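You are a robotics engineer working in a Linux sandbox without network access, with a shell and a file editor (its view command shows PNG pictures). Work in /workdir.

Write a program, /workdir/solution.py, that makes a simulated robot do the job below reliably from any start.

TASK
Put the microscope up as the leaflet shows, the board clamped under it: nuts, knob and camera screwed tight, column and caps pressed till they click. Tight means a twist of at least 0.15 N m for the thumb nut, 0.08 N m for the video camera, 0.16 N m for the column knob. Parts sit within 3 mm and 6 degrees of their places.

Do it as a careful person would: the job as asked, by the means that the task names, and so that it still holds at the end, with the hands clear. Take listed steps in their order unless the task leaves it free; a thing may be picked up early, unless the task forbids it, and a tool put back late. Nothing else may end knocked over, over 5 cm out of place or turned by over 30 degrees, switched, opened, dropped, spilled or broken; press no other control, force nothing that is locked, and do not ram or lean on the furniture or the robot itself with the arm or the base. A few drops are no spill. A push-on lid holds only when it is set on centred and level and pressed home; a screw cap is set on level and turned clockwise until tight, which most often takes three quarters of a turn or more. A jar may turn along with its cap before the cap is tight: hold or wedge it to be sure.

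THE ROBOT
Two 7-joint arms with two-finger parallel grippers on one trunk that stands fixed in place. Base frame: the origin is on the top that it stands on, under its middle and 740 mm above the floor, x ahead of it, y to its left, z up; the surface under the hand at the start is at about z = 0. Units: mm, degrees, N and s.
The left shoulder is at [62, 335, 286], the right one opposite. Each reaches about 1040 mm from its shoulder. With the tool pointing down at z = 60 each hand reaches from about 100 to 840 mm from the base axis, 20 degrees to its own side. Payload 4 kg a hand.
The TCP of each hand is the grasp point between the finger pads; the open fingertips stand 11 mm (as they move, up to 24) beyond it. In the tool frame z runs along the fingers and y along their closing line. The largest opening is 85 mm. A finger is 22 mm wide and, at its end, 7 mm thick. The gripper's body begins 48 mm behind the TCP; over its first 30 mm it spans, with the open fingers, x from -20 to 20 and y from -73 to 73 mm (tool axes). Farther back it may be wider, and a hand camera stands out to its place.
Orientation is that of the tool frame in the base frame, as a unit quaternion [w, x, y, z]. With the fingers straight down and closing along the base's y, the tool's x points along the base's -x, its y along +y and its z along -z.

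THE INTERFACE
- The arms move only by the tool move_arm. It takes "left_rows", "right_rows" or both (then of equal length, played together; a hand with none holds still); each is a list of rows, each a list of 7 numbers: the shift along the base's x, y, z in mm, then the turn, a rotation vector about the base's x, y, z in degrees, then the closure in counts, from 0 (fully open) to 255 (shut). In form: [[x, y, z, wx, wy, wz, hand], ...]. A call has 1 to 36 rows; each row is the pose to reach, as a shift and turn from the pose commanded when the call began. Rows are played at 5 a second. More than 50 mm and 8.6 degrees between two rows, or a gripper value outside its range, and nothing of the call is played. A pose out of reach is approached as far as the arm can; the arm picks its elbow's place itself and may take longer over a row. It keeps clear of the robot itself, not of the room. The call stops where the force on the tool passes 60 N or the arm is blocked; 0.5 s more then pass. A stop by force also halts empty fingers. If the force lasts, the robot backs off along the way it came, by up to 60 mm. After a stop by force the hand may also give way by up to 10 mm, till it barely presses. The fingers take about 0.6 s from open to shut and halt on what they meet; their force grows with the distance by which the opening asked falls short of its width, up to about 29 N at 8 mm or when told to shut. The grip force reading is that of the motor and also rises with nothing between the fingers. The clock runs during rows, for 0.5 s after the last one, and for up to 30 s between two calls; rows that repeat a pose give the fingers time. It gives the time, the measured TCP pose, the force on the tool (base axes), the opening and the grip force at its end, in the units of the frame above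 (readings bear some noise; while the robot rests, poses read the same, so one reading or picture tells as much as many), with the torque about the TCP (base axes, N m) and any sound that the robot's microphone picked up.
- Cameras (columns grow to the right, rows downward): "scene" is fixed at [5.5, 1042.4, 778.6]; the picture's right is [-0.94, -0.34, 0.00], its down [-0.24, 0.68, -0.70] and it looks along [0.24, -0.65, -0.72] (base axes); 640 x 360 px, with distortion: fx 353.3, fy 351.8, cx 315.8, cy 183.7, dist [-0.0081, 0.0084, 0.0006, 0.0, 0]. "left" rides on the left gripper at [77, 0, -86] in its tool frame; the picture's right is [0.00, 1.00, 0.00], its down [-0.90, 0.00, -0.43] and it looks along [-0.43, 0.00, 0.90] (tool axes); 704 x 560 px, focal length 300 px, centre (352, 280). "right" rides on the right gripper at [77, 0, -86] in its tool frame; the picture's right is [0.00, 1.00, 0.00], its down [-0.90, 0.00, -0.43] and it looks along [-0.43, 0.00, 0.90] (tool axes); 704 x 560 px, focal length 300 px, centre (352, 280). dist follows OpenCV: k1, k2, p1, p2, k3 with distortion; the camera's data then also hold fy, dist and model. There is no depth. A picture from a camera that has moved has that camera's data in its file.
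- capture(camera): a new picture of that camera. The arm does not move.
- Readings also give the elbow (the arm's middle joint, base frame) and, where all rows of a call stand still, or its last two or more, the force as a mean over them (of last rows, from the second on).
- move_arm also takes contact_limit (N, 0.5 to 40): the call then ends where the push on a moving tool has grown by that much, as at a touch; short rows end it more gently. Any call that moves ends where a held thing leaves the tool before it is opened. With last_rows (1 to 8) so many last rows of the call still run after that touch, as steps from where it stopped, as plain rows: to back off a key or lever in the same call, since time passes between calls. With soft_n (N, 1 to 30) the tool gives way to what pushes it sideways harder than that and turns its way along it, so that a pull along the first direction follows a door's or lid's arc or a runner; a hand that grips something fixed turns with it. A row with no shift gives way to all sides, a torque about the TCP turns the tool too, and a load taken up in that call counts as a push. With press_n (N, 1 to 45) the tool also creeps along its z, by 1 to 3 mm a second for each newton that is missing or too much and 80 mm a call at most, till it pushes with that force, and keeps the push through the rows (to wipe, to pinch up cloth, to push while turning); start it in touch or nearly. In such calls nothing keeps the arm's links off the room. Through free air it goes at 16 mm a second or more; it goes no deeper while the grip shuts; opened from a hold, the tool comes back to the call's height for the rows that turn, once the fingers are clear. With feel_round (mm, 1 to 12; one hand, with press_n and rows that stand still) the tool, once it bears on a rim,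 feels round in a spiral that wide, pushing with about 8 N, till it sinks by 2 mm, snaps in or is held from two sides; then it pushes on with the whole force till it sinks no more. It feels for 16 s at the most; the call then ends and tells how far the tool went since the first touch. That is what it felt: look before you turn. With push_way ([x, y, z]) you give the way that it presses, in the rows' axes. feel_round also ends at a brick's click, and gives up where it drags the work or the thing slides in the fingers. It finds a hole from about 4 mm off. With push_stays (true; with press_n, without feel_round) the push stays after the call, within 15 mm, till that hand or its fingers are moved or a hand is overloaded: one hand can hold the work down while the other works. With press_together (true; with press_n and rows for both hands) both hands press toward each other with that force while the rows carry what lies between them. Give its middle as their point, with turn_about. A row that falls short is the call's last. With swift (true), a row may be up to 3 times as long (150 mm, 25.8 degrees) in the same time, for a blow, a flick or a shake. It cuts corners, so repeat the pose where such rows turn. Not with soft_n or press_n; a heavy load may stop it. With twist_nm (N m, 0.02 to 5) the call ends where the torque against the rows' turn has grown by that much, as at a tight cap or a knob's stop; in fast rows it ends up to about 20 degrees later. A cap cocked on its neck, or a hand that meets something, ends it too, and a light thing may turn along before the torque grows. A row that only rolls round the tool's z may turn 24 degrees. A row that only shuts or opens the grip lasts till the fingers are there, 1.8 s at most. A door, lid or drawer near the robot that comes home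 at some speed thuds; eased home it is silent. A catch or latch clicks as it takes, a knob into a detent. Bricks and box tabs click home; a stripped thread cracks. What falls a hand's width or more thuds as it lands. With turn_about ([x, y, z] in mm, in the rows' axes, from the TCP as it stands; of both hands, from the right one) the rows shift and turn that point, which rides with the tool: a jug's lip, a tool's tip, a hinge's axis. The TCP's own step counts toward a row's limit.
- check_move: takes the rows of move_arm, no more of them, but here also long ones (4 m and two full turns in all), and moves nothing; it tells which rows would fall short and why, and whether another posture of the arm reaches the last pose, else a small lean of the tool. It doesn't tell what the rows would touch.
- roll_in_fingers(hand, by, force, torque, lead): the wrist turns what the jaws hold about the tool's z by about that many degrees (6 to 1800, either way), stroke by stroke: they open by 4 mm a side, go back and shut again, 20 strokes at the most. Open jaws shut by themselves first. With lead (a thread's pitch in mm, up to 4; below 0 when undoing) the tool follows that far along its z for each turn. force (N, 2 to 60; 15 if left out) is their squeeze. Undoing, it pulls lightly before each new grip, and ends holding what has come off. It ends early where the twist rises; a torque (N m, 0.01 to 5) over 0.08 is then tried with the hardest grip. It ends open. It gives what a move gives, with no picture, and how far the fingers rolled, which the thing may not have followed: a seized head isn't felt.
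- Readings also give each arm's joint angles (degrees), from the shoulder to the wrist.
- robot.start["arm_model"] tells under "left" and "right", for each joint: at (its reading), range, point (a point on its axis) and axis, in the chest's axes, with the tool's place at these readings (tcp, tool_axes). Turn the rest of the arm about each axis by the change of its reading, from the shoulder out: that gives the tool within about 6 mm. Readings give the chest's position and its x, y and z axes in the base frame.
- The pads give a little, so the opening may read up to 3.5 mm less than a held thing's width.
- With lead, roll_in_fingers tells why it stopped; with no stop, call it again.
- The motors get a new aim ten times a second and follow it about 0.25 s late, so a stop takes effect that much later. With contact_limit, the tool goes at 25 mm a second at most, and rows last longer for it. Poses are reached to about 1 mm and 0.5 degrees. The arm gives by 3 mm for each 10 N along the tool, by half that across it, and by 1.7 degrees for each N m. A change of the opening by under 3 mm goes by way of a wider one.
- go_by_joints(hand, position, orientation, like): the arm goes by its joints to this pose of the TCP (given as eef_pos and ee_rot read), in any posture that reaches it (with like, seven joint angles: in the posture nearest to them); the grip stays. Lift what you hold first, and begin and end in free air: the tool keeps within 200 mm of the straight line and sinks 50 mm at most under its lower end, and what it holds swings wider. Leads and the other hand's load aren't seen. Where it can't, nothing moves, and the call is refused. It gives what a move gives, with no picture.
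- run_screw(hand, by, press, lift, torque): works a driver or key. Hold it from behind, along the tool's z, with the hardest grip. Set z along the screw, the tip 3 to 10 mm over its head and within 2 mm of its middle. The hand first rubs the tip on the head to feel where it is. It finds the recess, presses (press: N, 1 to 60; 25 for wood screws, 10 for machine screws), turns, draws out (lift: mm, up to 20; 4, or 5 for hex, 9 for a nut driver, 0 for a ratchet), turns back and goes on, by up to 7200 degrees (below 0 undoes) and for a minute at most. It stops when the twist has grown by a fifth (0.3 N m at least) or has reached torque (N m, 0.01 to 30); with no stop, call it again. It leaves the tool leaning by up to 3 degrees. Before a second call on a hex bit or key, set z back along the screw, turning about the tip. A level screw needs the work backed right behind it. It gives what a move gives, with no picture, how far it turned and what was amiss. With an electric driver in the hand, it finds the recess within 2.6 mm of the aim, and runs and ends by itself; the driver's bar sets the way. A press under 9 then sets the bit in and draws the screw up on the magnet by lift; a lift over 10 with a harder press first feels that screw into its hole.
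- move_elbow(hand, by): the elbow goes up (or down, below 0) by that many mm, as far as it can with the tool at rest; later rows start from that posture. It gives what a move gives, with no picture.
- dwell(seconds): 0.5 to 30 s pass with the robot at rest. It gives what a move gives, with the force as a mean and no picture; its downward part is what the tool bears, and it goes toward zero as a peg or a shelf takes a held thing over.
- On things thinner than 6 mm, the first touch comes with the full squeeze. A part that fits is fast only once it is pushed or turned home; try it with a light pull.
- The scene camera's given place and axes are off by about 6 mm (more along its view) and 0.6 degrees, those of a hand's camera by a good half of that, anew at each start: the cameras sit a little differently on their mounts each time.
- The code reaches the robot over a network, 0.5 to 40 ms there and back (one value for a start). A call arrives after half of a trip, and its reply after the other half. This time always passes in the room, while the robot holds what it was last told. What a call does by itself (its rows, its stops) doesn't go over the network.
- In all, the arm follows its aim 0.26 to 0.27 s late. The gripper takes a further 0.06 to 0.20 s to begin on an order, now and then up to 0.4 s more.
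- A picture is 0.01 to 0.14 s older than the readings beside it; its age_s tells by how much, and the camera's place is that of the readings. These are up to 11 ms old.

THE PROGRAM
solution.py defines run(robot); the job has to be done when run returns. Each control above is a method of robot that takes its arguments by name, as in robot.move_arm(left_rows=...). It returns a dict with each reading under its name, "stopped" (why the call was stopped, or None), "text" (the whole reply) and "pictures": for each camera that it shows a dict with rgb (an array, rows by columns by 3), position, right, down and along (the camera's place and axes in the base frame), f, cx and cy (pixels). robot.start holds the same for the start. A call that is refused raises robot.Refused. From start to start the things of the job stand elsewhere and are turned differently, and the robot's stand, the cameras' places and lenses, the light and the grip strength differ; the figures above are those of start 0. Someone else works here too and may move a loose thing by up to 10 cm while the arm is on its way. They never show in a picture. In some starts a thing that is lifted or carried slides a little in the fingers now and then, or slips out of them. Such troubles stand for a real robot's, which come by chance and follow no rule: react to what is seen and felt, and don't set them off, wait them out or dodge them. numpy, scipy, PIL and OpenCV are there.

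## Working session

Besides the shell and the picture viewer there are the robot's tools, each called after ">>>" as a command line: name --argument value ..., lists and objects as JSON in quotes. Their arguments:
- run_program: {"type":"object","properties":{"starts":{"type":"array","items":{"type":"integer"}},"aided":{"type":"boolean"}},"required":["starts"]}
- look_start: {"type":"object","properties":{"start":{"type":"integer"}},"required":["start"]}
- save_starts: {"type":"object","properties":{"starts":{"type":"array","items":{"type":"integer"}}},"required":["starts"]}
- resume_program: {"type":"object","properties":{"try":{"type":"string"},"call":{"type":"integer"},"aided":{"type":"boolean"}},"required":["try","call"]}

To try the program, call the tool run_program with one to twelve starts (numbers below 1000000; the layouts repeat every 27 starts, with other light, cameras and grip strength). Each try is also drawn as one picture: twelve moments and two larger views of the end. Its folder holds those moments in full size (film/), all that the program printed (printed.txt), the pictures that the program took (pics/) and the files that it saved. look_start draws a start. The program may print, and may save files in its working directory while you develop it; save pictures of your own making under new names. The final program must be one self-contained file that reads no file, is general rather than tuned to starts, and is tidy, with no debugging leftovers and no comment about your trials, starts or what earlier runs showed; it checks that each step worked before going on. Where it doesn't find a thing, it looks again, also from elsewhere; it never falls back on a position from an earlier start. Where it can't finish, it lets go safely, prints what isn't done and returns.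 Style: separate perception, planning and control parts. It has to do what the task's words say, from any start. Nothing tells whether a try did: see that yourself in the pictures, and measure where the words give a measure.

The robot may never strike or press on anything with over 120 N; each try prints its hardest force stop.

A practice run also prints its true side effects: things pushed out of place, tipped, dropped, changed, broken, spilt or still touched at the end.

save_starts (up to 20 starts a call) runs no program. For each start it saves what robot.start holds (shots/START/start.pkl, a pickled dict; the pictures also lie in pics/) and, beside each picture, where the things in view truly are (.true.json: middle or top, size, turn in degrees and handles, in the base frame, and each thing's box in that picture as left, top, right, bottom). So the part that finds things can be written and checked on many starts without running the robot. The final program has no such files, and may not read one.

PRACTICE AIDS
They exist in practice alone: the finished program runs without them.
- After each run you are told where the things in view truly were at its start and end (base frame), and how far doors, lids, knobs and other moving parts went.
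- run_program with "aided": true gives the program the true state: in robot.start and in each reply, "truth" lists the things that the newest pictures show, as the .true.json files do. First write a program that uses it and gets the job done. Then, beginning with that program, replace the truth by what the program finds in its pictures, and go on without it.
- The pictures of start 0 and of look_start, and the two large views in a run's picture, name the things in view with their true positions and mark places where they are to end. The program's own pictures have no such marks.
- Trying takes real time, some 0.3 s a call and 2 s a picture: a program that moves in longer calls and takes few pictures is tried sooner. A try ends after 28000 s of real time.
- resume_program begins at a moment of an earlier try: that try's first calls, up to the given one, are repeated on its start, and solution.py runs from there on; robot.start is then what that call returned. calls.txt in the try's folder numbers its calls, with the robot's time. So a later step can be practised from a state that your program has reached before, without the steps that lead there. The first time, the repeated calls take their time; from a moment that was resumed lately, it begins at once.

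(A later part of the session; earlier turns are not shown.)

View /workdir/view/a.png

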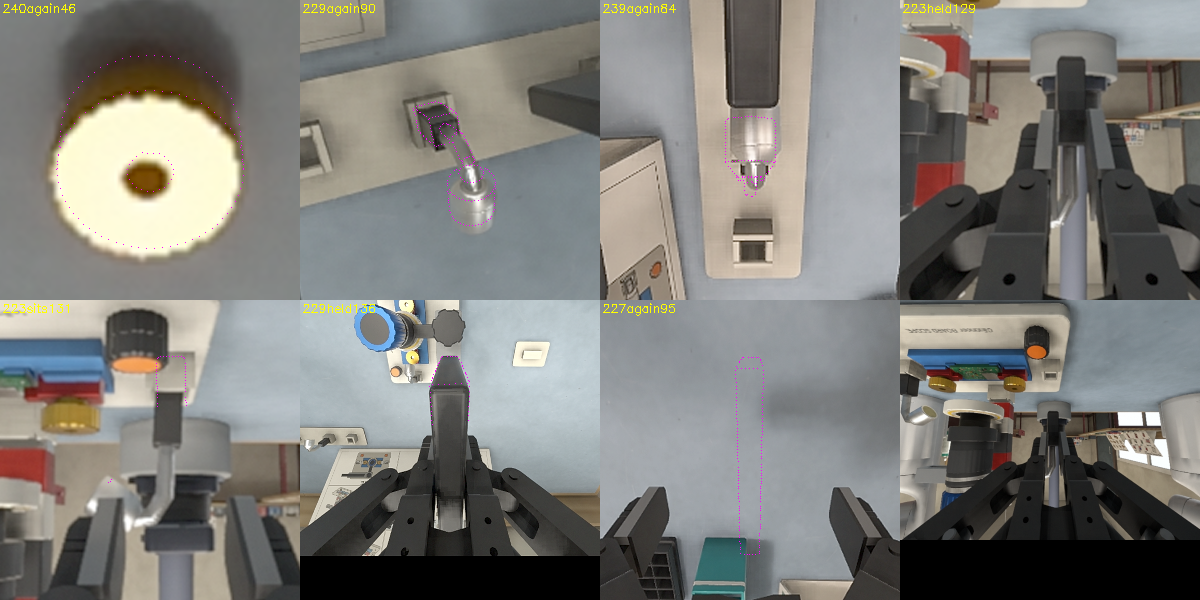

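```bash
cd /workdir && wc -l src/* && cat src/50*
```

```text
   239 src/00_head.py
   291 src/10_kit.py
   119 src/15_arm.py
   253 src/20_views.py
   117 src/23_fit.py
   220 src/25_find.py
   180 src/27_track.py
   198 src/30_routes.py
   310 src/35_grasps.py
   231 src/40_control.py
   121 src/45_skills.py
   335 src/50_job.py
  2614 total


# ======================================================================================
# The job
# ======================================================================================

TRIES_PER_STEP = 14


class Scout:
    """Takes the hand cameras round the table to learn where things are."""

    def __init__(self, body):
        self.body, self.room = body, body.room

    def view_from(self, hand, joints):
        """A view from a posture, or None if that isn't over the table or has no room."""
        if self.room.table.depth_of(chain(hand, joints)[2][:3, 3]) < -40:
            return None
        arm = self.body.use(hand)
        return self.body.look(arm) if self.body.visit(arm, joints) else None

    def survey(self):
        """Finds the table, the kit on it and whatever else stands there."""
        body, room, views = self.body, self.room, []
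        for arm in body.arms.values():
            arm.rise(max(0.0, LOOKING_HEIGHT - arm.pose[2, 3]))
        for offset in (0.0, 0.5):
            for hand in ("right", "left"):
                for joints in survey_postures(hand, offset):
                    views += filter(None, [self.view_from(hand, joints)])
                    room.table = Table(body.first_views + views)
            things = find_kit(views, room.table)
            kinds = [thing.kind for thing in things]
            if all(kinds.count(kind) == count for kind, count in LAID_OUT.items() if kind is not LEAFLET):
                break
        for thing in things:
            room.things += [Thing(kind, thing.pose @ place)
                            for kind, place in COMES_WITH.get(thing.kind, [(thing.kind, np.eye(4))])]
        room.clutter, room.surveyed = find_clutter(views, room.table, room.things), True

    def views_round(self, place, height, hands):
        """Views of a place from up to four sides, taken with the tool about so high above it."""
        postures = {hand: postures_round(hand, place, height) for hand in hands}
        postures = {hand: [side[self.body.has_room(self.body.arms[hand], side)] for side in sides]
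                    for hand, sides in postures.items()}
        hand = max(hands, key=lambda hand: sum(map(len, postures[hand])) / 8 - self.body.tolls()[hand])
        arm = self.body.use(hand)
        return [self.body.look(arm) for side in postures[hand]
                if any(self.body.travel(arm, joints) for joints in side[:3])]

    def sweeps(self, near, hands):
        """Sets of views, each with a place that it shows: first round one, then ever farther off."""
        yield self.views_round(near * (1, 1, 0), LOOKING_HEIGHT - 40, hands), near
        stops = [(hand, joints) for hand in hands for offset in (0.0, 0.5)
                 for joints in survey_postures(hand, offset)]
        places = np.array([chain(*stop)[2][:3, 3] for stop in stops])
        left = [k for k in np.argsort(length(places - near)) if self.room.table.depth_of(places[k]) > -40]
        while left:
            own = [k for k in left if stops[k][0] == stops[left[0]][0]]
            group = sorted(own, key=lambda k: length(places[k] - places[own[0]]))[:4]
            left = [k for k in left if k not in group]
            yield list(filter(None, [self.view_from(*stops[k]) for k in group])), places[group].mean(0)

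    def seek_foot(self, near, hand):
        for views, _ in self.sweeps(near, [hand]):
            for foot, mark in Finder(views, self.room.table).find(FOOT, 1, []) if views else ():
                if mark > CONVINCING:
                    return foot
        raise DeadEnd("the foot isn't to be found")

    def seek(self, kind, near, guesses):
        """Looks for a part that has gone astray, and makes sure of it from close by."""
        hands = [hand for hand in HANDS if self.body.cameras[hand].calibrated] or HANDS
        table, others, checked = self.room.table, self.room.things, []
        for views, place in self.sweeps(near, hands):
            for rough, mark in find_fallen(kind, views, table, others, place, guesses) if views else ():
                if mark < CHANCE or any(length(rough.centre - spot) < 50 for spot in checked):
                    continue
                checked.append(rough.centre)
                close = self.views_round(rough.centre, 90 + kind.radius, hands) or views
                for thing, mark in find_fallen(kind, close, table, others, rough.centre, [rough.pose])[:1]:
                    if mark > RECOGNISED:
                        return thing
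        return None


class Job:
    """Fits the parts one by one and mends what goes wrong on the way."""

    def __init__(self, robot):
        self.body = Body(robot)
        self.room, self.scout = self.body.room, Scout(self.body)
        self.assembly = None
        self.done = []
        self.last_seen = {}     # for each kind, where a part of it went astray
        self.turns = {}         # for each step, how far its part has been screwed on
        self.aim = None         # the tool pose that was last aimed for

    def carry_out(self):
        self.begin()
        for phase in PHASES:
            self.work_through(phase)

    def begin(self):
        self.scout.survey()
        feet = [thing for thing in self.room.things if thing.kind is FOOT]
        if not feet:
            raise Trouble("the foot isn't to be found")
        self.assembly = Assembly(feet[0])

    def work_through(self, steps):
        """Does the steps of one phase; one that is barred for now is put off."""
        barred = 0
        for tries_left in range(TRIES_PER_STEP * len(steps), -1, -1):
            steps = [step for step in steps if step not in self.done]
            if not steps:
                return
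            if not tries_left or barred > len(steps):
                raise DeadEnd(f"the {steps[0].name} couldn't be fitted")
            try:
                self.advance(steps[0])
                barred = 0
            except Trouble as trouble:
                print(f"{steps[0].name}: {trouble}")
                self.recover(trouble)
                if isinstance(trouble, NoWay):
                    barred += 1
                    steps.append(steps.pop(0))

    def advance(self, step):
        """Does a step, or at least brings its part to where the next try can do it."""
        goal, fitted = self.assembly.berth_for(step), self.assembly.parts
        parts = [] if step in fitted else self.loose(goal)
        for part in parts:
            if is_at(part, goal.pose) and not (step.clicks or step.thread):
                fitted[step], part.pose = part, goal.pose
        if step not in fitted:
            transfer = plan_transfer(self.room, self.body.tolls(), parts, goal)
            if not transfer:
                self.forget(parts[-1])
                raise NoWay("no hand can bring the part to its place")
            self.place(self.take(transfer), transfer.goal)
        if step in fitted:
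            if step.thread:
                self.tighten(fitted[step], goal)
            self.done.append(step)
            self.room.mishaps.clear()
            print(f"{step.name}: done")

    def forget(self, part):
        self.room.things.remove(part)
        self.last_seen[part.kind] = part.centre

    def loose(self, berth):
        """The parts for a berth that aren't fitted yet; seeks one if one is missing."""
        kind = berth.kind
        if sum(thing.kind is kind for thing in self.room.things) < LAID_OUT.get(kind, 1):
            near = self.last_seen.get(kind, self.assembly.foot.centre)
            on_its_way = [shift(z=rise) @ berth.pose for rise in np.arange(0, berth.travel + 5, 10)]
            self.room.things += filter(None, [self.scout.seek(kind, near, on_its_way)])
        parts = [thing for thing in self.room.besides(*self.assembly.things) if thing.kind is kind]
        if not parts:
            raise DeadEnd(f"the {kind.name} isn't to be found")
        return parts

    def take(self, transfer):
        """Picks a part up; gives the arm that holds it."""
        part, grasp, stance = transfer.part, transfer.grasp, transfer.take
        arm, hold, expected = self.body.use(transfer.hand), stance.likeness @ grasp.tool, part.pose
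        self.aim = part.pose @ hold
        self.body.stand_off(arm, self.aim, stance)
        if not find_again(part, self.body.look(arm), self.room.table, self.room.besides(part)):
            raise Lost(part, "the part is no longer where it was seen")
        if max(gap(part.pose, expected)) > 8:
            raise Moved("the part lies differently than it was seen")
        arm.open_to(stance.opening)
        if not close_in(arm, part.pose @ hold, grasp.width):
            withdraw(arm, stance.opening)
            raise Trouble("the fingers didn't get hold of the part")
        off = inverse(part.pose @ hold) @ arm.pose
        hold = hold @ shift(off[0, 3], 0, off[2, 3]) @ spin(turn_vector(off)[1], 1)
        arm.part, arm.grasp = part, Grasp(hold, grasp.width)
        lift_out(arm, transfer.source.travel)
        return arm

    def check_grasp(self, arm):
        """Measures how the part sits in the fingers, twice if it has slid. Gives the last view."""
        for last in (False, True):
            view, expected = self.body.look(arm), arm.part.pose
            seen = find_held(arm.part, view, arm.pose, arm.opening)
            if last or seen and max(gap(arm.part.pose, expected)) < 6:
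                arm.grasp = Grasp(inverse(arm.part.pose) @ arm.pose, arm.grasp.width)
                return view
            arm.rise(40.0, WALK, contact_limit=TOUCH)

    def hover(self, arm, berth):
        """Holds the part over a berth and measures both. Gives the stance and the part's goal."""
        for _ in range(4):
            approach = Approach(self.body.obstacles(arm), berth, leeway=LEAST_ROOM)
            stance = approach.stance(arm.grasp, is_flipped(arm.joints))
            if not stance:
                raise Trouble("the part can't be put in its place as it is held")
            self.aim = berth.pose @ stance.likeness @ arm.grasp.tool
            self.body.go(arm, shift(z=berth.travel + HOVER) @ self.aim, stance.joints)
            view = self.check_grasp(arm)
            if berth.host in self.assembly.things and not self.assembly.measure(view, self.room):
                self.find_assembly(arm)
            elif max(gap(self.aim, berth.pose @ stance.likeness @ arm.grasp.tool)) < 6:
                return stance, self.assembly.exact(berth, view, self.room.things) @ stance.likeness
        raise Trouble("the part and its place can't be brought in line")

    def find_assembly(self, arm):
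        self.assembly.move_to(self.scout.seek_foot(self.assembly.foot.centre, arm.hand).pose)

    def place(self, arm, berth):
        """Puts the held part into a berth, lets go and checks that it sits there."""
        part, step = arm.part, berth.step
        for _ in range(3):
            stance, goal = self.hover(arm, berth)
            if self.insert(arm, berth, stance, goal):
                break
            lift_out(arm, max(0.0, goal[2, 3] + berth.travel - part.pose[2, 3]))
        else:
            raise Trouble("the part doesn't go into its place")
        withdraw(arm, stance.opening)
        if not step:
            part.pose = goal
            return
        view = self.body.look(arm)
        self.assembly.measure(view, self.room)
        goal = self.assembly.exact(berth, view, self.room.things) @ stance.likeness
        if not (step.clicks or step.thread):
            if not find_placed(part, goal, view, self.room.besides(part)):
                raise Lost(part, "the part isn't to be seen in its place")
            if not is_at(part, goal):
                raise Trouble("the part doesn't sit in its place")
        part.pose = berth.pose
        self.assembly.parts[step] = part

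    def insert(self, arm, berth, stance, goal):
        """Lowers the held part to its goal and fastens it as far as one grasp can."""
        arm.clicked = False
        height = lower_into(arm, goal @ arm.grasp.tool, berth.travel, feel=bool(berth.host))
        if berth.host and height < -2.5 * SEATED and not arm.clicked:
            return False
        if berth.thread:
            self.turns[berth.step] = start_thread(arm, goal, stance.stroke, berth.thread)
            return self.turns[berth.step] > 0
        arrived = height < max(SEATED, berth.travel / 2) or not berth.host
        if arrived and berth.step and berth.step.clicks:
            arrived = press_home(arm)
        arm.ease()
        return arrived

    def tighten(self, part, berth):
        """Screws down a part that has been started on its thread."""
        transfer = Planner(self.room, self.body.tolls(), part).transfer(berth, berth, 2 * DEAR)
        if not transfer:
            raise NoWay("no hand can turn the part")
        arm, stance, width = self.body.use(transfer.hand), transfer.take, transfer.grasp.width
        hold = stance.likeness @ transfer.grasp.tool
        self.aim = berth.pose @ hold
        self.body.stand_off(arm, self.aim, stance)
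        view = self.body.look(arm)
        if not self.assembly.measure(view, self.room):
            self.find_assembly(arm)
            raise Trouble("the microscope wasn't where it was seen")
        if max(gap(berth.pose @ hold, self.aim)) > 8:
            raise Moved("the microscope stands differently than it was seen")
        axis, step, thread = self.assembly.exact(berth, view, self.room.things), berth.step, berth.thread
        arm.open_to(stance.opening)
        tight = False
        if close_in(arm, shift(z=-thread.depth_after(self.turns[step])) @ axis @ hold, width):
            tight, self.turns[step] = screw_down(arm, axis, axis @ hold, stance, width, thread,
                                                 self.turns[step])
            fast = tight or arm.shut_on(width) and (thread.press or holds_fast(arm))
        else:
            fast = arm.opening > width / 2
        withdraw(arm, stance.opening)
        if not fast:
            del self.assembly.parts[step]
            raise Lost(part, "the part has come off its thread")
        part.pose = berth.pose @ shift(z=-thread.depth_after(self.turns[step]))
        if not tight:
            raise Trouble("the part didn't get tight")

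    def recover(self, trouble):
        """Gets the hands empty and the picture of the room right after a trouble."""
        if isinstance(trouble, Lost):
            self.forget(trouble.part)
        elif not isinstance(trouble, (Moved, NoWay)) and self.aim is not None:
            self.room.mishaps.append(self.aim)
        for arm in self.body.arms.values():
            try:
                if arm.part:
                    self.set_down(arm)
            except Lost as lost:
                self.forget(lost.part)
            if arm.closure == SHUT:
                arm.rise(HOVER, WALK)
                arm.open_to(arm.grasp.width if arm.grasp else WIDE_OPEN)

    def set_down(self, arm):
        """Leaves the held part at a free place; if it can't rest there, just as it is held."""
        part, planner = arm.part, Planner(self.room, {}, arm.part)
        berths = (berth for berth in planner.stopovers
                  if planner.approach(arm.hand, berth).stance(arm.grasp, is_flipped(arm.joints)))
        for berth in itertools.islice(berths, 3):
            try:
                return self.place(arm, berth)
            except Trouble as trouble:
                if not arm.part:
                    raise Lost(part, str(trouble)) from None
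        for spot in planner.free_spots(3):
            tool = shift(*spot + (part.kind.radius + HOVER) * Z - part.centre) @ arm.pose
            if self.body.visit(arm, posture(arm.hand, tool, is_flipped(arm.joints))):
                break
        let_down(arm)
        return self.forget(part)

    def finish(self):
        for arm in self.body.arms.values():
            self.body.park(arm)


def run(robot):
    job = Job(robot)
    for stage in (job.carry_out, job.finish):
        try:
            stage()
        except (Trouble, DeadEnd) as trouble:
            print(f"Giving up: {trouble}.")
    missing = [step.name for phase in PHASES for step in phase if step not in job.done]
    print(f"Not done: {', '.join(missing)}." if missing else "The microscope is put up.")
```

```bash
cd /workdir && cat src/27* src/20*
```

```text
IN_FINGERS = np.array([0.35, 0.3, 3.0, 1.0, 6.0, 1.0])
PLAY = np.array([1.0, 1.0, 0.15, 0.3, 0.3, 1.5])
ASKEW = np.array([1.0, 1.0, 1.0, 2.0, 2.0, 5.0])
IN_SOCKET = np.array([0.1, 0.1, 0.1, 2.0, 3.0, 4.0])
CHANCE, RECOGNISED = 0.18, 0.3     # marks of agreement between a thing and a picture


def likest(kind, pose, model):
    """Of the poses that look the same, the one that is nearest to a model."""
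    angle, share = heading(model[:3, 0] @ pose[:3, :3]), 360 / kind.symmetry
    return pose @ spin(angle if kind.symmetry == ROUND else share * round(angle / share))


def rolled_level(thing):
    """The thing; if it is round, turned about its axis so that its grip lies level."""
    roll = heading(thing.pose[2]) if thing.kind.symmetry == ROUND else 0.0
    return Thing(thing.kind, thing.pose @ spin(roll))


def mark_in(things, view, screens):
    """How well one view agrees with some things, of which it may show little."""
    marks, shares = np.transpose([
        Pattern(thing, view.eye, 150, [other for other in (*things, *screens) if other is not thing])
        .match(thing.pose, view, wary=False) for thing in things])
    weights = shares * [thing.kind.radius for thing in things] + 1e-6
    return float(np.average(marks, weights=weights) * min(1.0, shares.sum() / 0.2))


def adopt_best(thing, trials, view, screens, enough=RECOGNISED):
    """Gives a thing the pose of the best trial if that is good enough; the first is favoured."""
    marks = np.array([mark_in([trial], view, screens) for trial in trials])
    marks[1:] *= 0.88
    if marks.max() < enough:
        return False
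    thing.pose = likest(thing.kind, trials[marks.argmax()].pose, thing.pose)
    return True


def find_placed(part, pose, view, screens):
    """Measures a part that has been let go at about a pose. False if the view doesn't show it."""
    trials = [Thing(part.kind, start) for start in (pose, pose, part.pose)]
    fit(trials[:1], [view], IN_SOCKET, (10, 5, 3, 2), pose @ shift(z=7), screens)
    for trial in trials[1:]:
        fit([trial], [view], ASKEW, (6, 3, 2), screens=screens)
    return adopt_best(part, trials, view, screens, (CHANCE + RECOGNISED) / 2)


def find_again(thing, view, table, others):
    """Measures a loose thing from close by, though it may have been moved. False if it is gone."""
    kind, level = thing.kind, thing.pose[2, 2] > 0.9999 and thing.kind is not SCREEN
    if kind is LAMP and is_upright(thing.pose):
        return find_placed(thing, thing.pose, view, others)
    trials = [Thing(kind, turned_about(thing.centre, angle * Z) @ thing.pose)
              for angle in ((0, 180) if kind.symmetry == 1 else (0,))]
    rests = [shift(*-thing.pose[:2, 3]) @ thing.pose] + kind.found_lying * kind.usual_rests
    trials += [found for found, mark in Finder([view], table).find(kind, 1, others, rests)
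               if mark > CONVINCING and length(found.centre - thing.centre) < 140]
    for trial in trials:
        fit([trial], [view], ON_TABLE, (10, 5), screens=others)
        fit([trial], [view], ON_TABLE if level else LEANING, (3, 2), screens=others)
    return adopt_best(thing, trials, view, others)


def find_held(thing, view, tool, opening):
    """Measures how a thing sits in the fingers, in which it may have sunk or swung."""
    frame = tool @ shift(z=fingertip(opening) - 7)
    frame = frame @ spin(heading(frame[2, [2, 0]]), 1)
    slides = np.array([frame @ shift(z=-drop) @ spin(swing, 1)
                       for drop in np.arange(0, 25, 1.0) for swing in np.arange(-60, 61, 2.0)])
    poses = slides @ inverse(frame) @ thing.pose
    merits = Pattern(thing, view.eye, 100).match(poses, view, wary=False)
    best = np.argsort(-merits[0] * np.sqrt(merits[1]))[:3]
    trials = [Thing(thing.kind, pose) for pose in (thing.pose, *poses[best])]
    for trial in trials:
        fit([trial], [view], IN_FINGERS, (6, 4, 2, 2), frame)
    return adopt_best(thing, trials, view, ())


def ledges(things, near):
    """The heights, roughly, of the level faces round a place on which something could come to lie."""
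    faces = [thing.points[thing.kind.skin[1] @ thing.pose[2, :3] > 0.9]
             for thing in things if thing.kind is not ROBOT_STAND]
    points = np.concatenate(faces)
    points = points[length((points - near)[:, :2]) < 220]
    heights, counts = np.unique(np.round(points[thinned(points, 8.0), 2] / 14), return_counts=True)
    return sorted({0.0, *14 * heights[counts > 8]})


def laid_flat(thing, others):
    """A copy of a thing that rests squarely on what is under it."""
    kind = thing.kind
    rest = min((alike for rest in kind.rests for alike in rest @ kind.likenesses),
               key=lambda rest: angle_between(rest[2, :3], thing.pose[2, :3]))
    up = thing.pose[:3, :3] @ rest[2, :3]
    flat = Thing(kind, turned_about(thing.centre, unit(np.cross(up, Z)) * angle_between(up, Z)) @ thing.pose)
    bottom = flat.pose[2, 3] - rest[2, 3]
    heights = flat.heights_under(np.concatenate([other.points for other in others]), -2.0)
    return Thing(kind, shift(z=heights[heights < bottom + 9].max(initial=0.0) - bottom) @ flat.pose)


def misfit(thing, others):
    """How far a thing is sunk into the table or into others, or else how far it floats from them."""
    points = thing.points
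    depths = [solid.depth_of(carry(inverse(other.pose), points)).max()
              for other in others for solid in other.kind.solids]
    return abs(max(-points[:, 2].min(), *depths))


def find_fallen(kind, views, table, others, near, guesses=()):
    """Things of a kind with their agreements, however and on whatever they lie; the best first."""
    rests = [shift(z=height) @ rest for rest in kind.rests for height in ledges(others, near)]
    twins = [other for other in others if other.kind is kind]
    things = Finder(views, table, anywhere=True).candidates(kind, 10, twins, rests + kind.usual_rests)
    found = []
    for thing in things + [Thing(kind, pose) for pose in guesses]:
        fit([thing], views, ANYHOW, (10, 6, 4, 2), screens=others)
        flat = laid_flat(thing, others)
        fit([flat], views, ON_TABLE, (4, 2), screens=others)
        for trial, trust in ((flat, 1.0), (thing, 0.9)):
            if not any(overlap(trial, other, filled=other in twins) for other in others):
                own = best_views(trial, views, 4)
                mark = trust * np.mean([mark_in([trial], view, others) for view in own])
                mark *= np.interp(misfit(trial, others), (1, 5), (1, 0.7))
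                extent = np.mean([len(outline([trial], view, others)[0]) for view in own])
                found.append(((mark - CHANCE) * extent, rolled_level(trial), mark))
    return [(thing, mark) for _, thing, mark in sorted(found, key=lambda entry: -entry[0])]


class Assembly:
    """The foot and the parts that have been fitted to it."""

    def __init__(self, foot):
        self.foot, self.parts = foot, {}

    @property
    def things(self):
        return [self.foot, *self.parts.values()]

    def berth_for(self, step):
        host = next(thing for thing in self.things if thing.kind is step.host)
        return Berth(step.kind, step.place, host, step.travel, step)

    def move_to(self, pose):
        motion = pose @ inverse(self.foot.pose)
        for thing in self.things:
            thing.pose = motion @ thing.pose

    def measure(self, view, room):
        """Brings the pose of the whole up to date. False if the view doesn't show it."""
        others = [thing for thing in room.things if thing not in self.things]
        found = Finder([view], room.table).find(FOOT, 1, [])
        last, trials = self.foot.pose, []
        for pose in [last] + [foot.pose for foot, _ in found[:2] if max(gap(foot.pose, last)) > 4]:
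            self.move_to(pose)
            fit(self.things, [view], ON_TABLE, (8, 4, 2), screens=others)
            mark = mark_in(self.things, view, others)
            trials.append((0.8 * mark if trials else mark, self.foot.pose))
        mark, pose = max(trials, key=lambda trial: trial[0])
        self.move_to(pose if mark > RECOGNISED else last)
        return mark > RECOGNISED

    def exact(self, berth, view, screens):
        """A berth's pose as a view shows it, with the play of its host."""
        if not berth.host or berth.host is self.foot:
            return berth.pose
        family = [berth.host] + [part for step, part in self.parts.items()
                                 if step.host is berth.host.kind and step.kind is SPACER]
        copies = [replace(thing) for thing in family]
        fit(copies, [view], PLAY, (6, 3, 2), shift(z=berth.travel) @ berth.pose,
            [thing for thing in screens if thing not in family])
        return copies[0].pose @ berth.place


def is_at(part, pose):
    """Whether a part sits at a pose, as nearly as its play lets it."""
    kind, pose = part.kind, likest(part.kind, pose, part.pose)
    off = (part.centre - carry(pose, kind.centre)) / (kind.wobble, kind.wobble, 1)
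    return length(off) < 2.4 and gap(part.pose, pose)[1] < 5 * kind.wobble


# ======================================================================================
# Perception
# ======================================================================================

COLOUR_AXES = np.array([(1 / 3, 1 / 3, 1 / 3), (1, -1, 0), (0, -1, 1)]).T
# The least and the most brightness, redness and blueness of each colour, against the table's.
COLOURS = {
    "pale": ((-0.6, 0.04, -0.35), (1.2, 0.22, -0.04)),
    "cream": ((-0.9, 0.02, -1.0), (1.2, 0.27, -0.03)),
    "paper": ((-1.6, 0.03, -0.35), (1.2, 0.25, -0.04)),
    "metal": ((-1.0, 0.02, -0.2), (1.4, 0.17, 0.01)),
    "grey": ((-1.2, 0.01, -0.13), (0.7, 0.15, 0.02)),
    "dark": ((-2.5, -0.07, -0.16), (-0.35, 0.17, 0.07)),
    "glass": ((-1.8, -0.4, -0.12), (0.6, 0.15, 0.5)),
    "blue": ((-1.6, -0.9, 0.15), (0.4, -0.17, 0.7)),
    "green": ((-1.0, -0.8, -0.55), (0.3, 0.0, -0.17)),
    "red": ((-1.9, 0.4, -0.24), (0.3, 1.6, 0.1)),
    "brass": ((-1.3, 0.05, -1.3), (0.7, 0.42, -0.33)),
    "orange": ((-0.8, 0.4, -1.3), (0.5, 0.9, -0.33)),
}


def has_colour(colours, bounds):
    return ((colours > bounds[..., 0, :]) & (colours < bounds[..., 1, :])).all(-1)


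@dataclass(eq=False)
class Thing:
    kind: Kind
    pose: np.ndarray

    @property
    def centre(self):
        return carry(self.pose, self.kind.centre)

    @property
    def points(self):
        return carry(self.pose, self.kind.skin[0])

    def heights_under(self, points, margin):
        """The heights of those points that fall within its outline as seen from above."""
        sides = ConvexHull(self.points[:, :2]).equations
        points = points[length((points - self.centre)[:, :2]) < self.kind.radius + margin]
        return points[(points[:, :2] @ sides[:, :2].T + sides[:, 2]).max(1) < margin, 2]

    def hides(self, eye, points):
        back = inverse(self.pose)
        rays = (points - eye) @ back[:3, :3].T
        return np.any([solid.hides(carry(back, eye), rays) for solid in self.kind.solids], 0)


@dataclass(eq=False)
class Camera:
    """What has been learnt about one camera."""
    error: np.ndarray = field(default_factory=lambda: np.zeros(7))  # shift, turn, focus in %
    mount: np.ndarray = None        # a hand camera's given place, in the tool frame
    table_colour: np.ndarray = None
    calibrated: bool = False


def tint(log_colours):
    return log_colours - log_colours.mean(-1, keepdims=True)


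class View:
    """A picture with its camera's place, its edges and the parts that the robot covers."""

    def __init__(self, picture, camera):
        self.camera, self.rgb = camera, np.ascontiguousarray(picture["rgb"], np.uint8)
        self.given = shift(*picture["position"])
        axes = np.array([picture["right"], picture["down"], picture["along"]]).T
        self.given[:3, :3] = Rotation.from_matrix(axes).as_matrix()
        self.given_focus = np.array([picture["f"], picture.get("fy", picture["f"])])
        self.middle = np.array([picture["cx"], picture["cy"]]) - 0.5
        self.free = np.zeros(self.rgb.shape[:2], np.uint8)
        self.free[3:-3, 3:-3] = 1
        if "dist" in picture:
            lens = np.diag([*self.given_focus, 1.0])
            lens[:2, 2] = self.middle
            self.rgb, self.free = (cv2.undistort(image, lens, np.array(picture["dist"], float))
                                   for image in (self.rgb, self.free))
        self.edges, self.ridges, self.smooth = self.edge_maps()
        self.table, self.table_colour = np.zeros_like(self.smooth), camera.table_colour
        self.apply_calibration()

    def apply_calibration(self):
        self.pose = moved(self.given, self.camera.error[:6])
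        self.eye, self.back = self.pose[:3, 3], inverse(self.pose)
        self.focus = self.given_focus * (1 + self.camera.error[6] / 100)

    def log_colours(self):
        return cv2.log(cv2.GaussianBlur(self.rgb.astype(np.float32), (0, 0), 0.8) + 12)

    def edge_maps(self):
        """Each pixel's edge (strength times cosine and sine of twice the normal's angle), and
        where the picture is smooth."""
        image = self.log_colours()
        across, down = (cv2.Sobel(image, -1, *order, scale=1 / 8) for order in ((1, 0), (0, 1)))
        doubled = np.dstack([cv2.transform(product, np.full((1, 3), 1 / 3))
                             for product in (across * across - down * down, 2 * across * down)])
        doubled = cv2.GaussianBlur(doubled, (0, 0), 0.8)
        energy = cv2.magnitude(doubled[..., 0], doubled[..., 1]) + 1e-9
        strength = np.clip((np.sqrt(energy) - 0.012) / 0.03, 0, 1)
        crest = np.where(doubled[..., 0] > 0, cv2.dilate(energy, np.ones((1, 3))),
                         cv2.dilate(energy, np.ones((3, 1))))
        return ((doubled * (127 * strength / energy)[..., None]).astype(np.int8),
                (energy >= crest) & (strength > 0.5), strength < 0.1)

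    def project(self, points):
        local = carry(self.back, points)
        pixels = local[..., :2] / np.maximum(local[..., 2:], 1.0) * self.focus + self.middle
        return np.clip(pixels, -9000, 9000)

    def rays(self, pixels):
        return np.c_[(pixels - self.middle) / self.focus, np.ones(len(pixels))] @ self.pose[:3, :3].T

    def on_level(self, pixels, height=0.0):
        """Where the pixels' rays meet a level plane; far away for those that miss it."""
        rays, eye = self.rays(pixels), self.eye
        return eye + rays * ((height - eye[2]) / np.minimum(rays[:, 2], -1e-3))[:, None]

    def at(self, image, pixels):
        columns = np.clip(pixels[..., 0] + 0.5, 0, image.shape[1] - 1).astype(int)
        return image[np.clip(pixels[..., 1] + 0.5, 0, image.shape[0] - 1).astype(int), columns]

    def colours_at(self, pixels):
        """Brightness, redness and blueness in each row, as logarithms of ratios to the table's."""
        return (np.log(self.at(self.rgb, pixels) + np.float32(12)) - self.table_colour) @ COLOUR_AXES

    def shows(self, points):
        return self.at(self.free, self.project(points)) > 0

    def mask_of(self, corners, border):
        """The part of the picture that a convex body covers."""
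        mask, ahead = np.zeros_like(self.free), corners[carry(self.back, corners)[:, 2] > 15]
        if len(ahead):
            outline = cv2.convexHull(self.project(ahead).round().astype(np.int32))
            cv2.fillConvexPoly(mask, outline, 1)
            cv2.polylines(mask, [outline], True, 1, border)
        return mask

    def cover(self, corners, border=1):
        self.free &= ~self.mask_of(corners, border)

    def cover_balls(self, balls):
        pose = self.pose
        for *middle, radius in balls:
            way = middle - pose[:3, 3]
            if way @ pose[:3, 2] > radius:
                first = unit(np.cross(way, pose[:3, 0]))
                axes = np.array([first, unit(np.cross(way, first))])
                self.cover(middle + circle(2.1 * radius, 12) @ axes)

    def patches(self):
        """The picture's smooth patches as labels, and some of their pixels with their colours."""
        smooth = cv2.erode(self.smooth * self.free, np.ones((3, 3), np.uint8))
        labels = cv2.connectedComponents(smooth, connectivity=4)[1]
        unclipped = self.rgb[::3, ::3].min(-1) < 225
        pixels = 3 * np.argwhere((labels[::3, ::3] > 0) & unclipped)[:, ::-1]
        return labels, pixels, self.at(self.log_colours(), pixels)

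    def find_table(self):
        """Marks the smooth patches that have the table's tint."""
        labels, pixels, colours = self.patches()
        off, owners = colours - self.camera.table_colour, self.at(labels, pixels)
        alike = ((length(tint(off)) < 0.075) & (np.abs(off.mean(1)) < 0.8)
                 & (length(self.on_level(pixels)) < 1800))
        hits, sizes = (np.bincount(owners, weights, labels.max() + 1) for weights in (alike, None))
        is_table = (hits > 0.3 * sizes) & (hits > 12)
        self.table, self.table_colour = is_table[labels], self.camera.table_colour
        if is_table[owners].sum() > 500:
            self.table_colour = np.median(colours[is_table[owners]], 0)

    def table_points(self):
        broad = cv2.morphologyEx(self.table.view(np.uint8), cv2.MORPH_OPEN, np.ones((7, 7)))
        points = self.on_level(3 * np.argwhere(broad[::3, ::3])[:, ::-1])
        points = points[length(points - self.eye) < 2.2 * self.eye[2], :2]
        return points[thinned(points, 8.0)]


def table_colour_in(views):
    """The commonest smooth colour just ahead of the robot's own stand."""
    colours, weights = [], []
    for view in views:
        _, pixels, seen = view.patches()
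        places = view.on_level(pixels)[:, :2]
        kept = thinned(places, 25.0)
        colours.append(seen[kept])
        weights.append(np.exp(-length((places[kept] - (200, 0)) / (220, 500)) ** 2))
    weights = np.concatenate(weights)
    kept = np.argsort(-weights)[:1000]
    colours, weights = np.concatenate(colours)[kept], weights[kept]
    alike = length(tint(colours[:, None] - colours)) < 0.04
    return np.median(colours[alike[np.argmax(alike @ weights)]], 0)


class Table:
    """The table as far as it has been seen.

    Walls may stand behind its far edge and its right end, and a counter beyond its left end."""

    def __init__(self, views):
        points = np.concatenate([view.table_points() for view in views])
        cells = tuple((points // 50 + 40).clip(0, 79).astype(int).T)
        taken = np.zeros((80, 80), np.uint8)
        taken[cells] = 1
        pieces = cv2.connectedComponents(cv2.dilate(taken, np.ones((3, 3))))[1][cells]
        points = points[pieces == np.bincount(pieces).argmax()]
        points = points[thinned(points, 12.0)]
        ways = spin(np.arange(-80, 80, 0.5))
        near, far = np.percentile(points @ ways[:, :2, 0].T, (0.7, 99.3), axis=0)
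        self.axes = ways[np.argmin(far - near), :3, :2]
        self.low, self.high = np.percentile(points @ self.axes[:2], (0.3, 99.7), axis=0)

    def depth_of(self, points):
        """How far within the table's edges points lie, seen from above."""
        local = points @ self.axes
        return np.minimum(local - self.low, self.high - local).min(-1)

    def room_to_walls(self, middles, radii):
        """The room between balls and the walls, of which none stands close by an arm's base.

        Where something might hang on a wall or a counter might stand, the room counts as scant."""
        local, heights = middles @ self.axes, middles[..., 2]
        far_wall = max(self.high[0] + 25.0, SHOULDER["left"] @ self.axes[:, 0] + 315.0)
        side_wall = min(self.low[1] - 10.0, SHOULDER["right"] @ self.axes[:, 1] - 315.0)
        to_walls = np.minimum(far_wall - local[..., 0], local[..., 1] - side_wall) - radii
        to_hangings = to_walls - np.clip(heights - 280.0, 0.0, 45.0)
        to_counter = np.maximum(self.high[1] + 75.0 - local[..., 1], heights - 330.0) - radii
        doubtful = np.minimum(to_hangings, to_counter)
        return np.minimum(to_walls, np.maximum(doubtful, (doubtful + 45.0) / 8))


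def view_without_robot(picture, camera, arms, carrier=None):
    """A view with the robot left out of it. The carrier is the arm that the camera rides on."""
    view = View(picture, camera)
    if carrier:
        if camera.mount is None:
            camera.mount = inverse(carrier.pose) @ view.given
        view.given = carrier.pose @ camera.mount
        view.apply_calibration()
    for arm in arms:
        view.cover_balls(link_balls(arm.hand, arm.joints) if arm is carrier
                         else whole_arm_balls(arm.hand, arm.joints))
    if carrier:
        for solid in gripper_solids(round(carrier.opening)):
            view.cover(carry(carrier.pose, solid.rings.reshape(-1, 3)),
                       7 if camera.calibrated else 30)
    for solid in ROBOT_STAND.solids:
        view.cover(np.linspace(solid.rings[0], solid.rings[-1], 12).reshape(-1, 3), 9)
    return view
```

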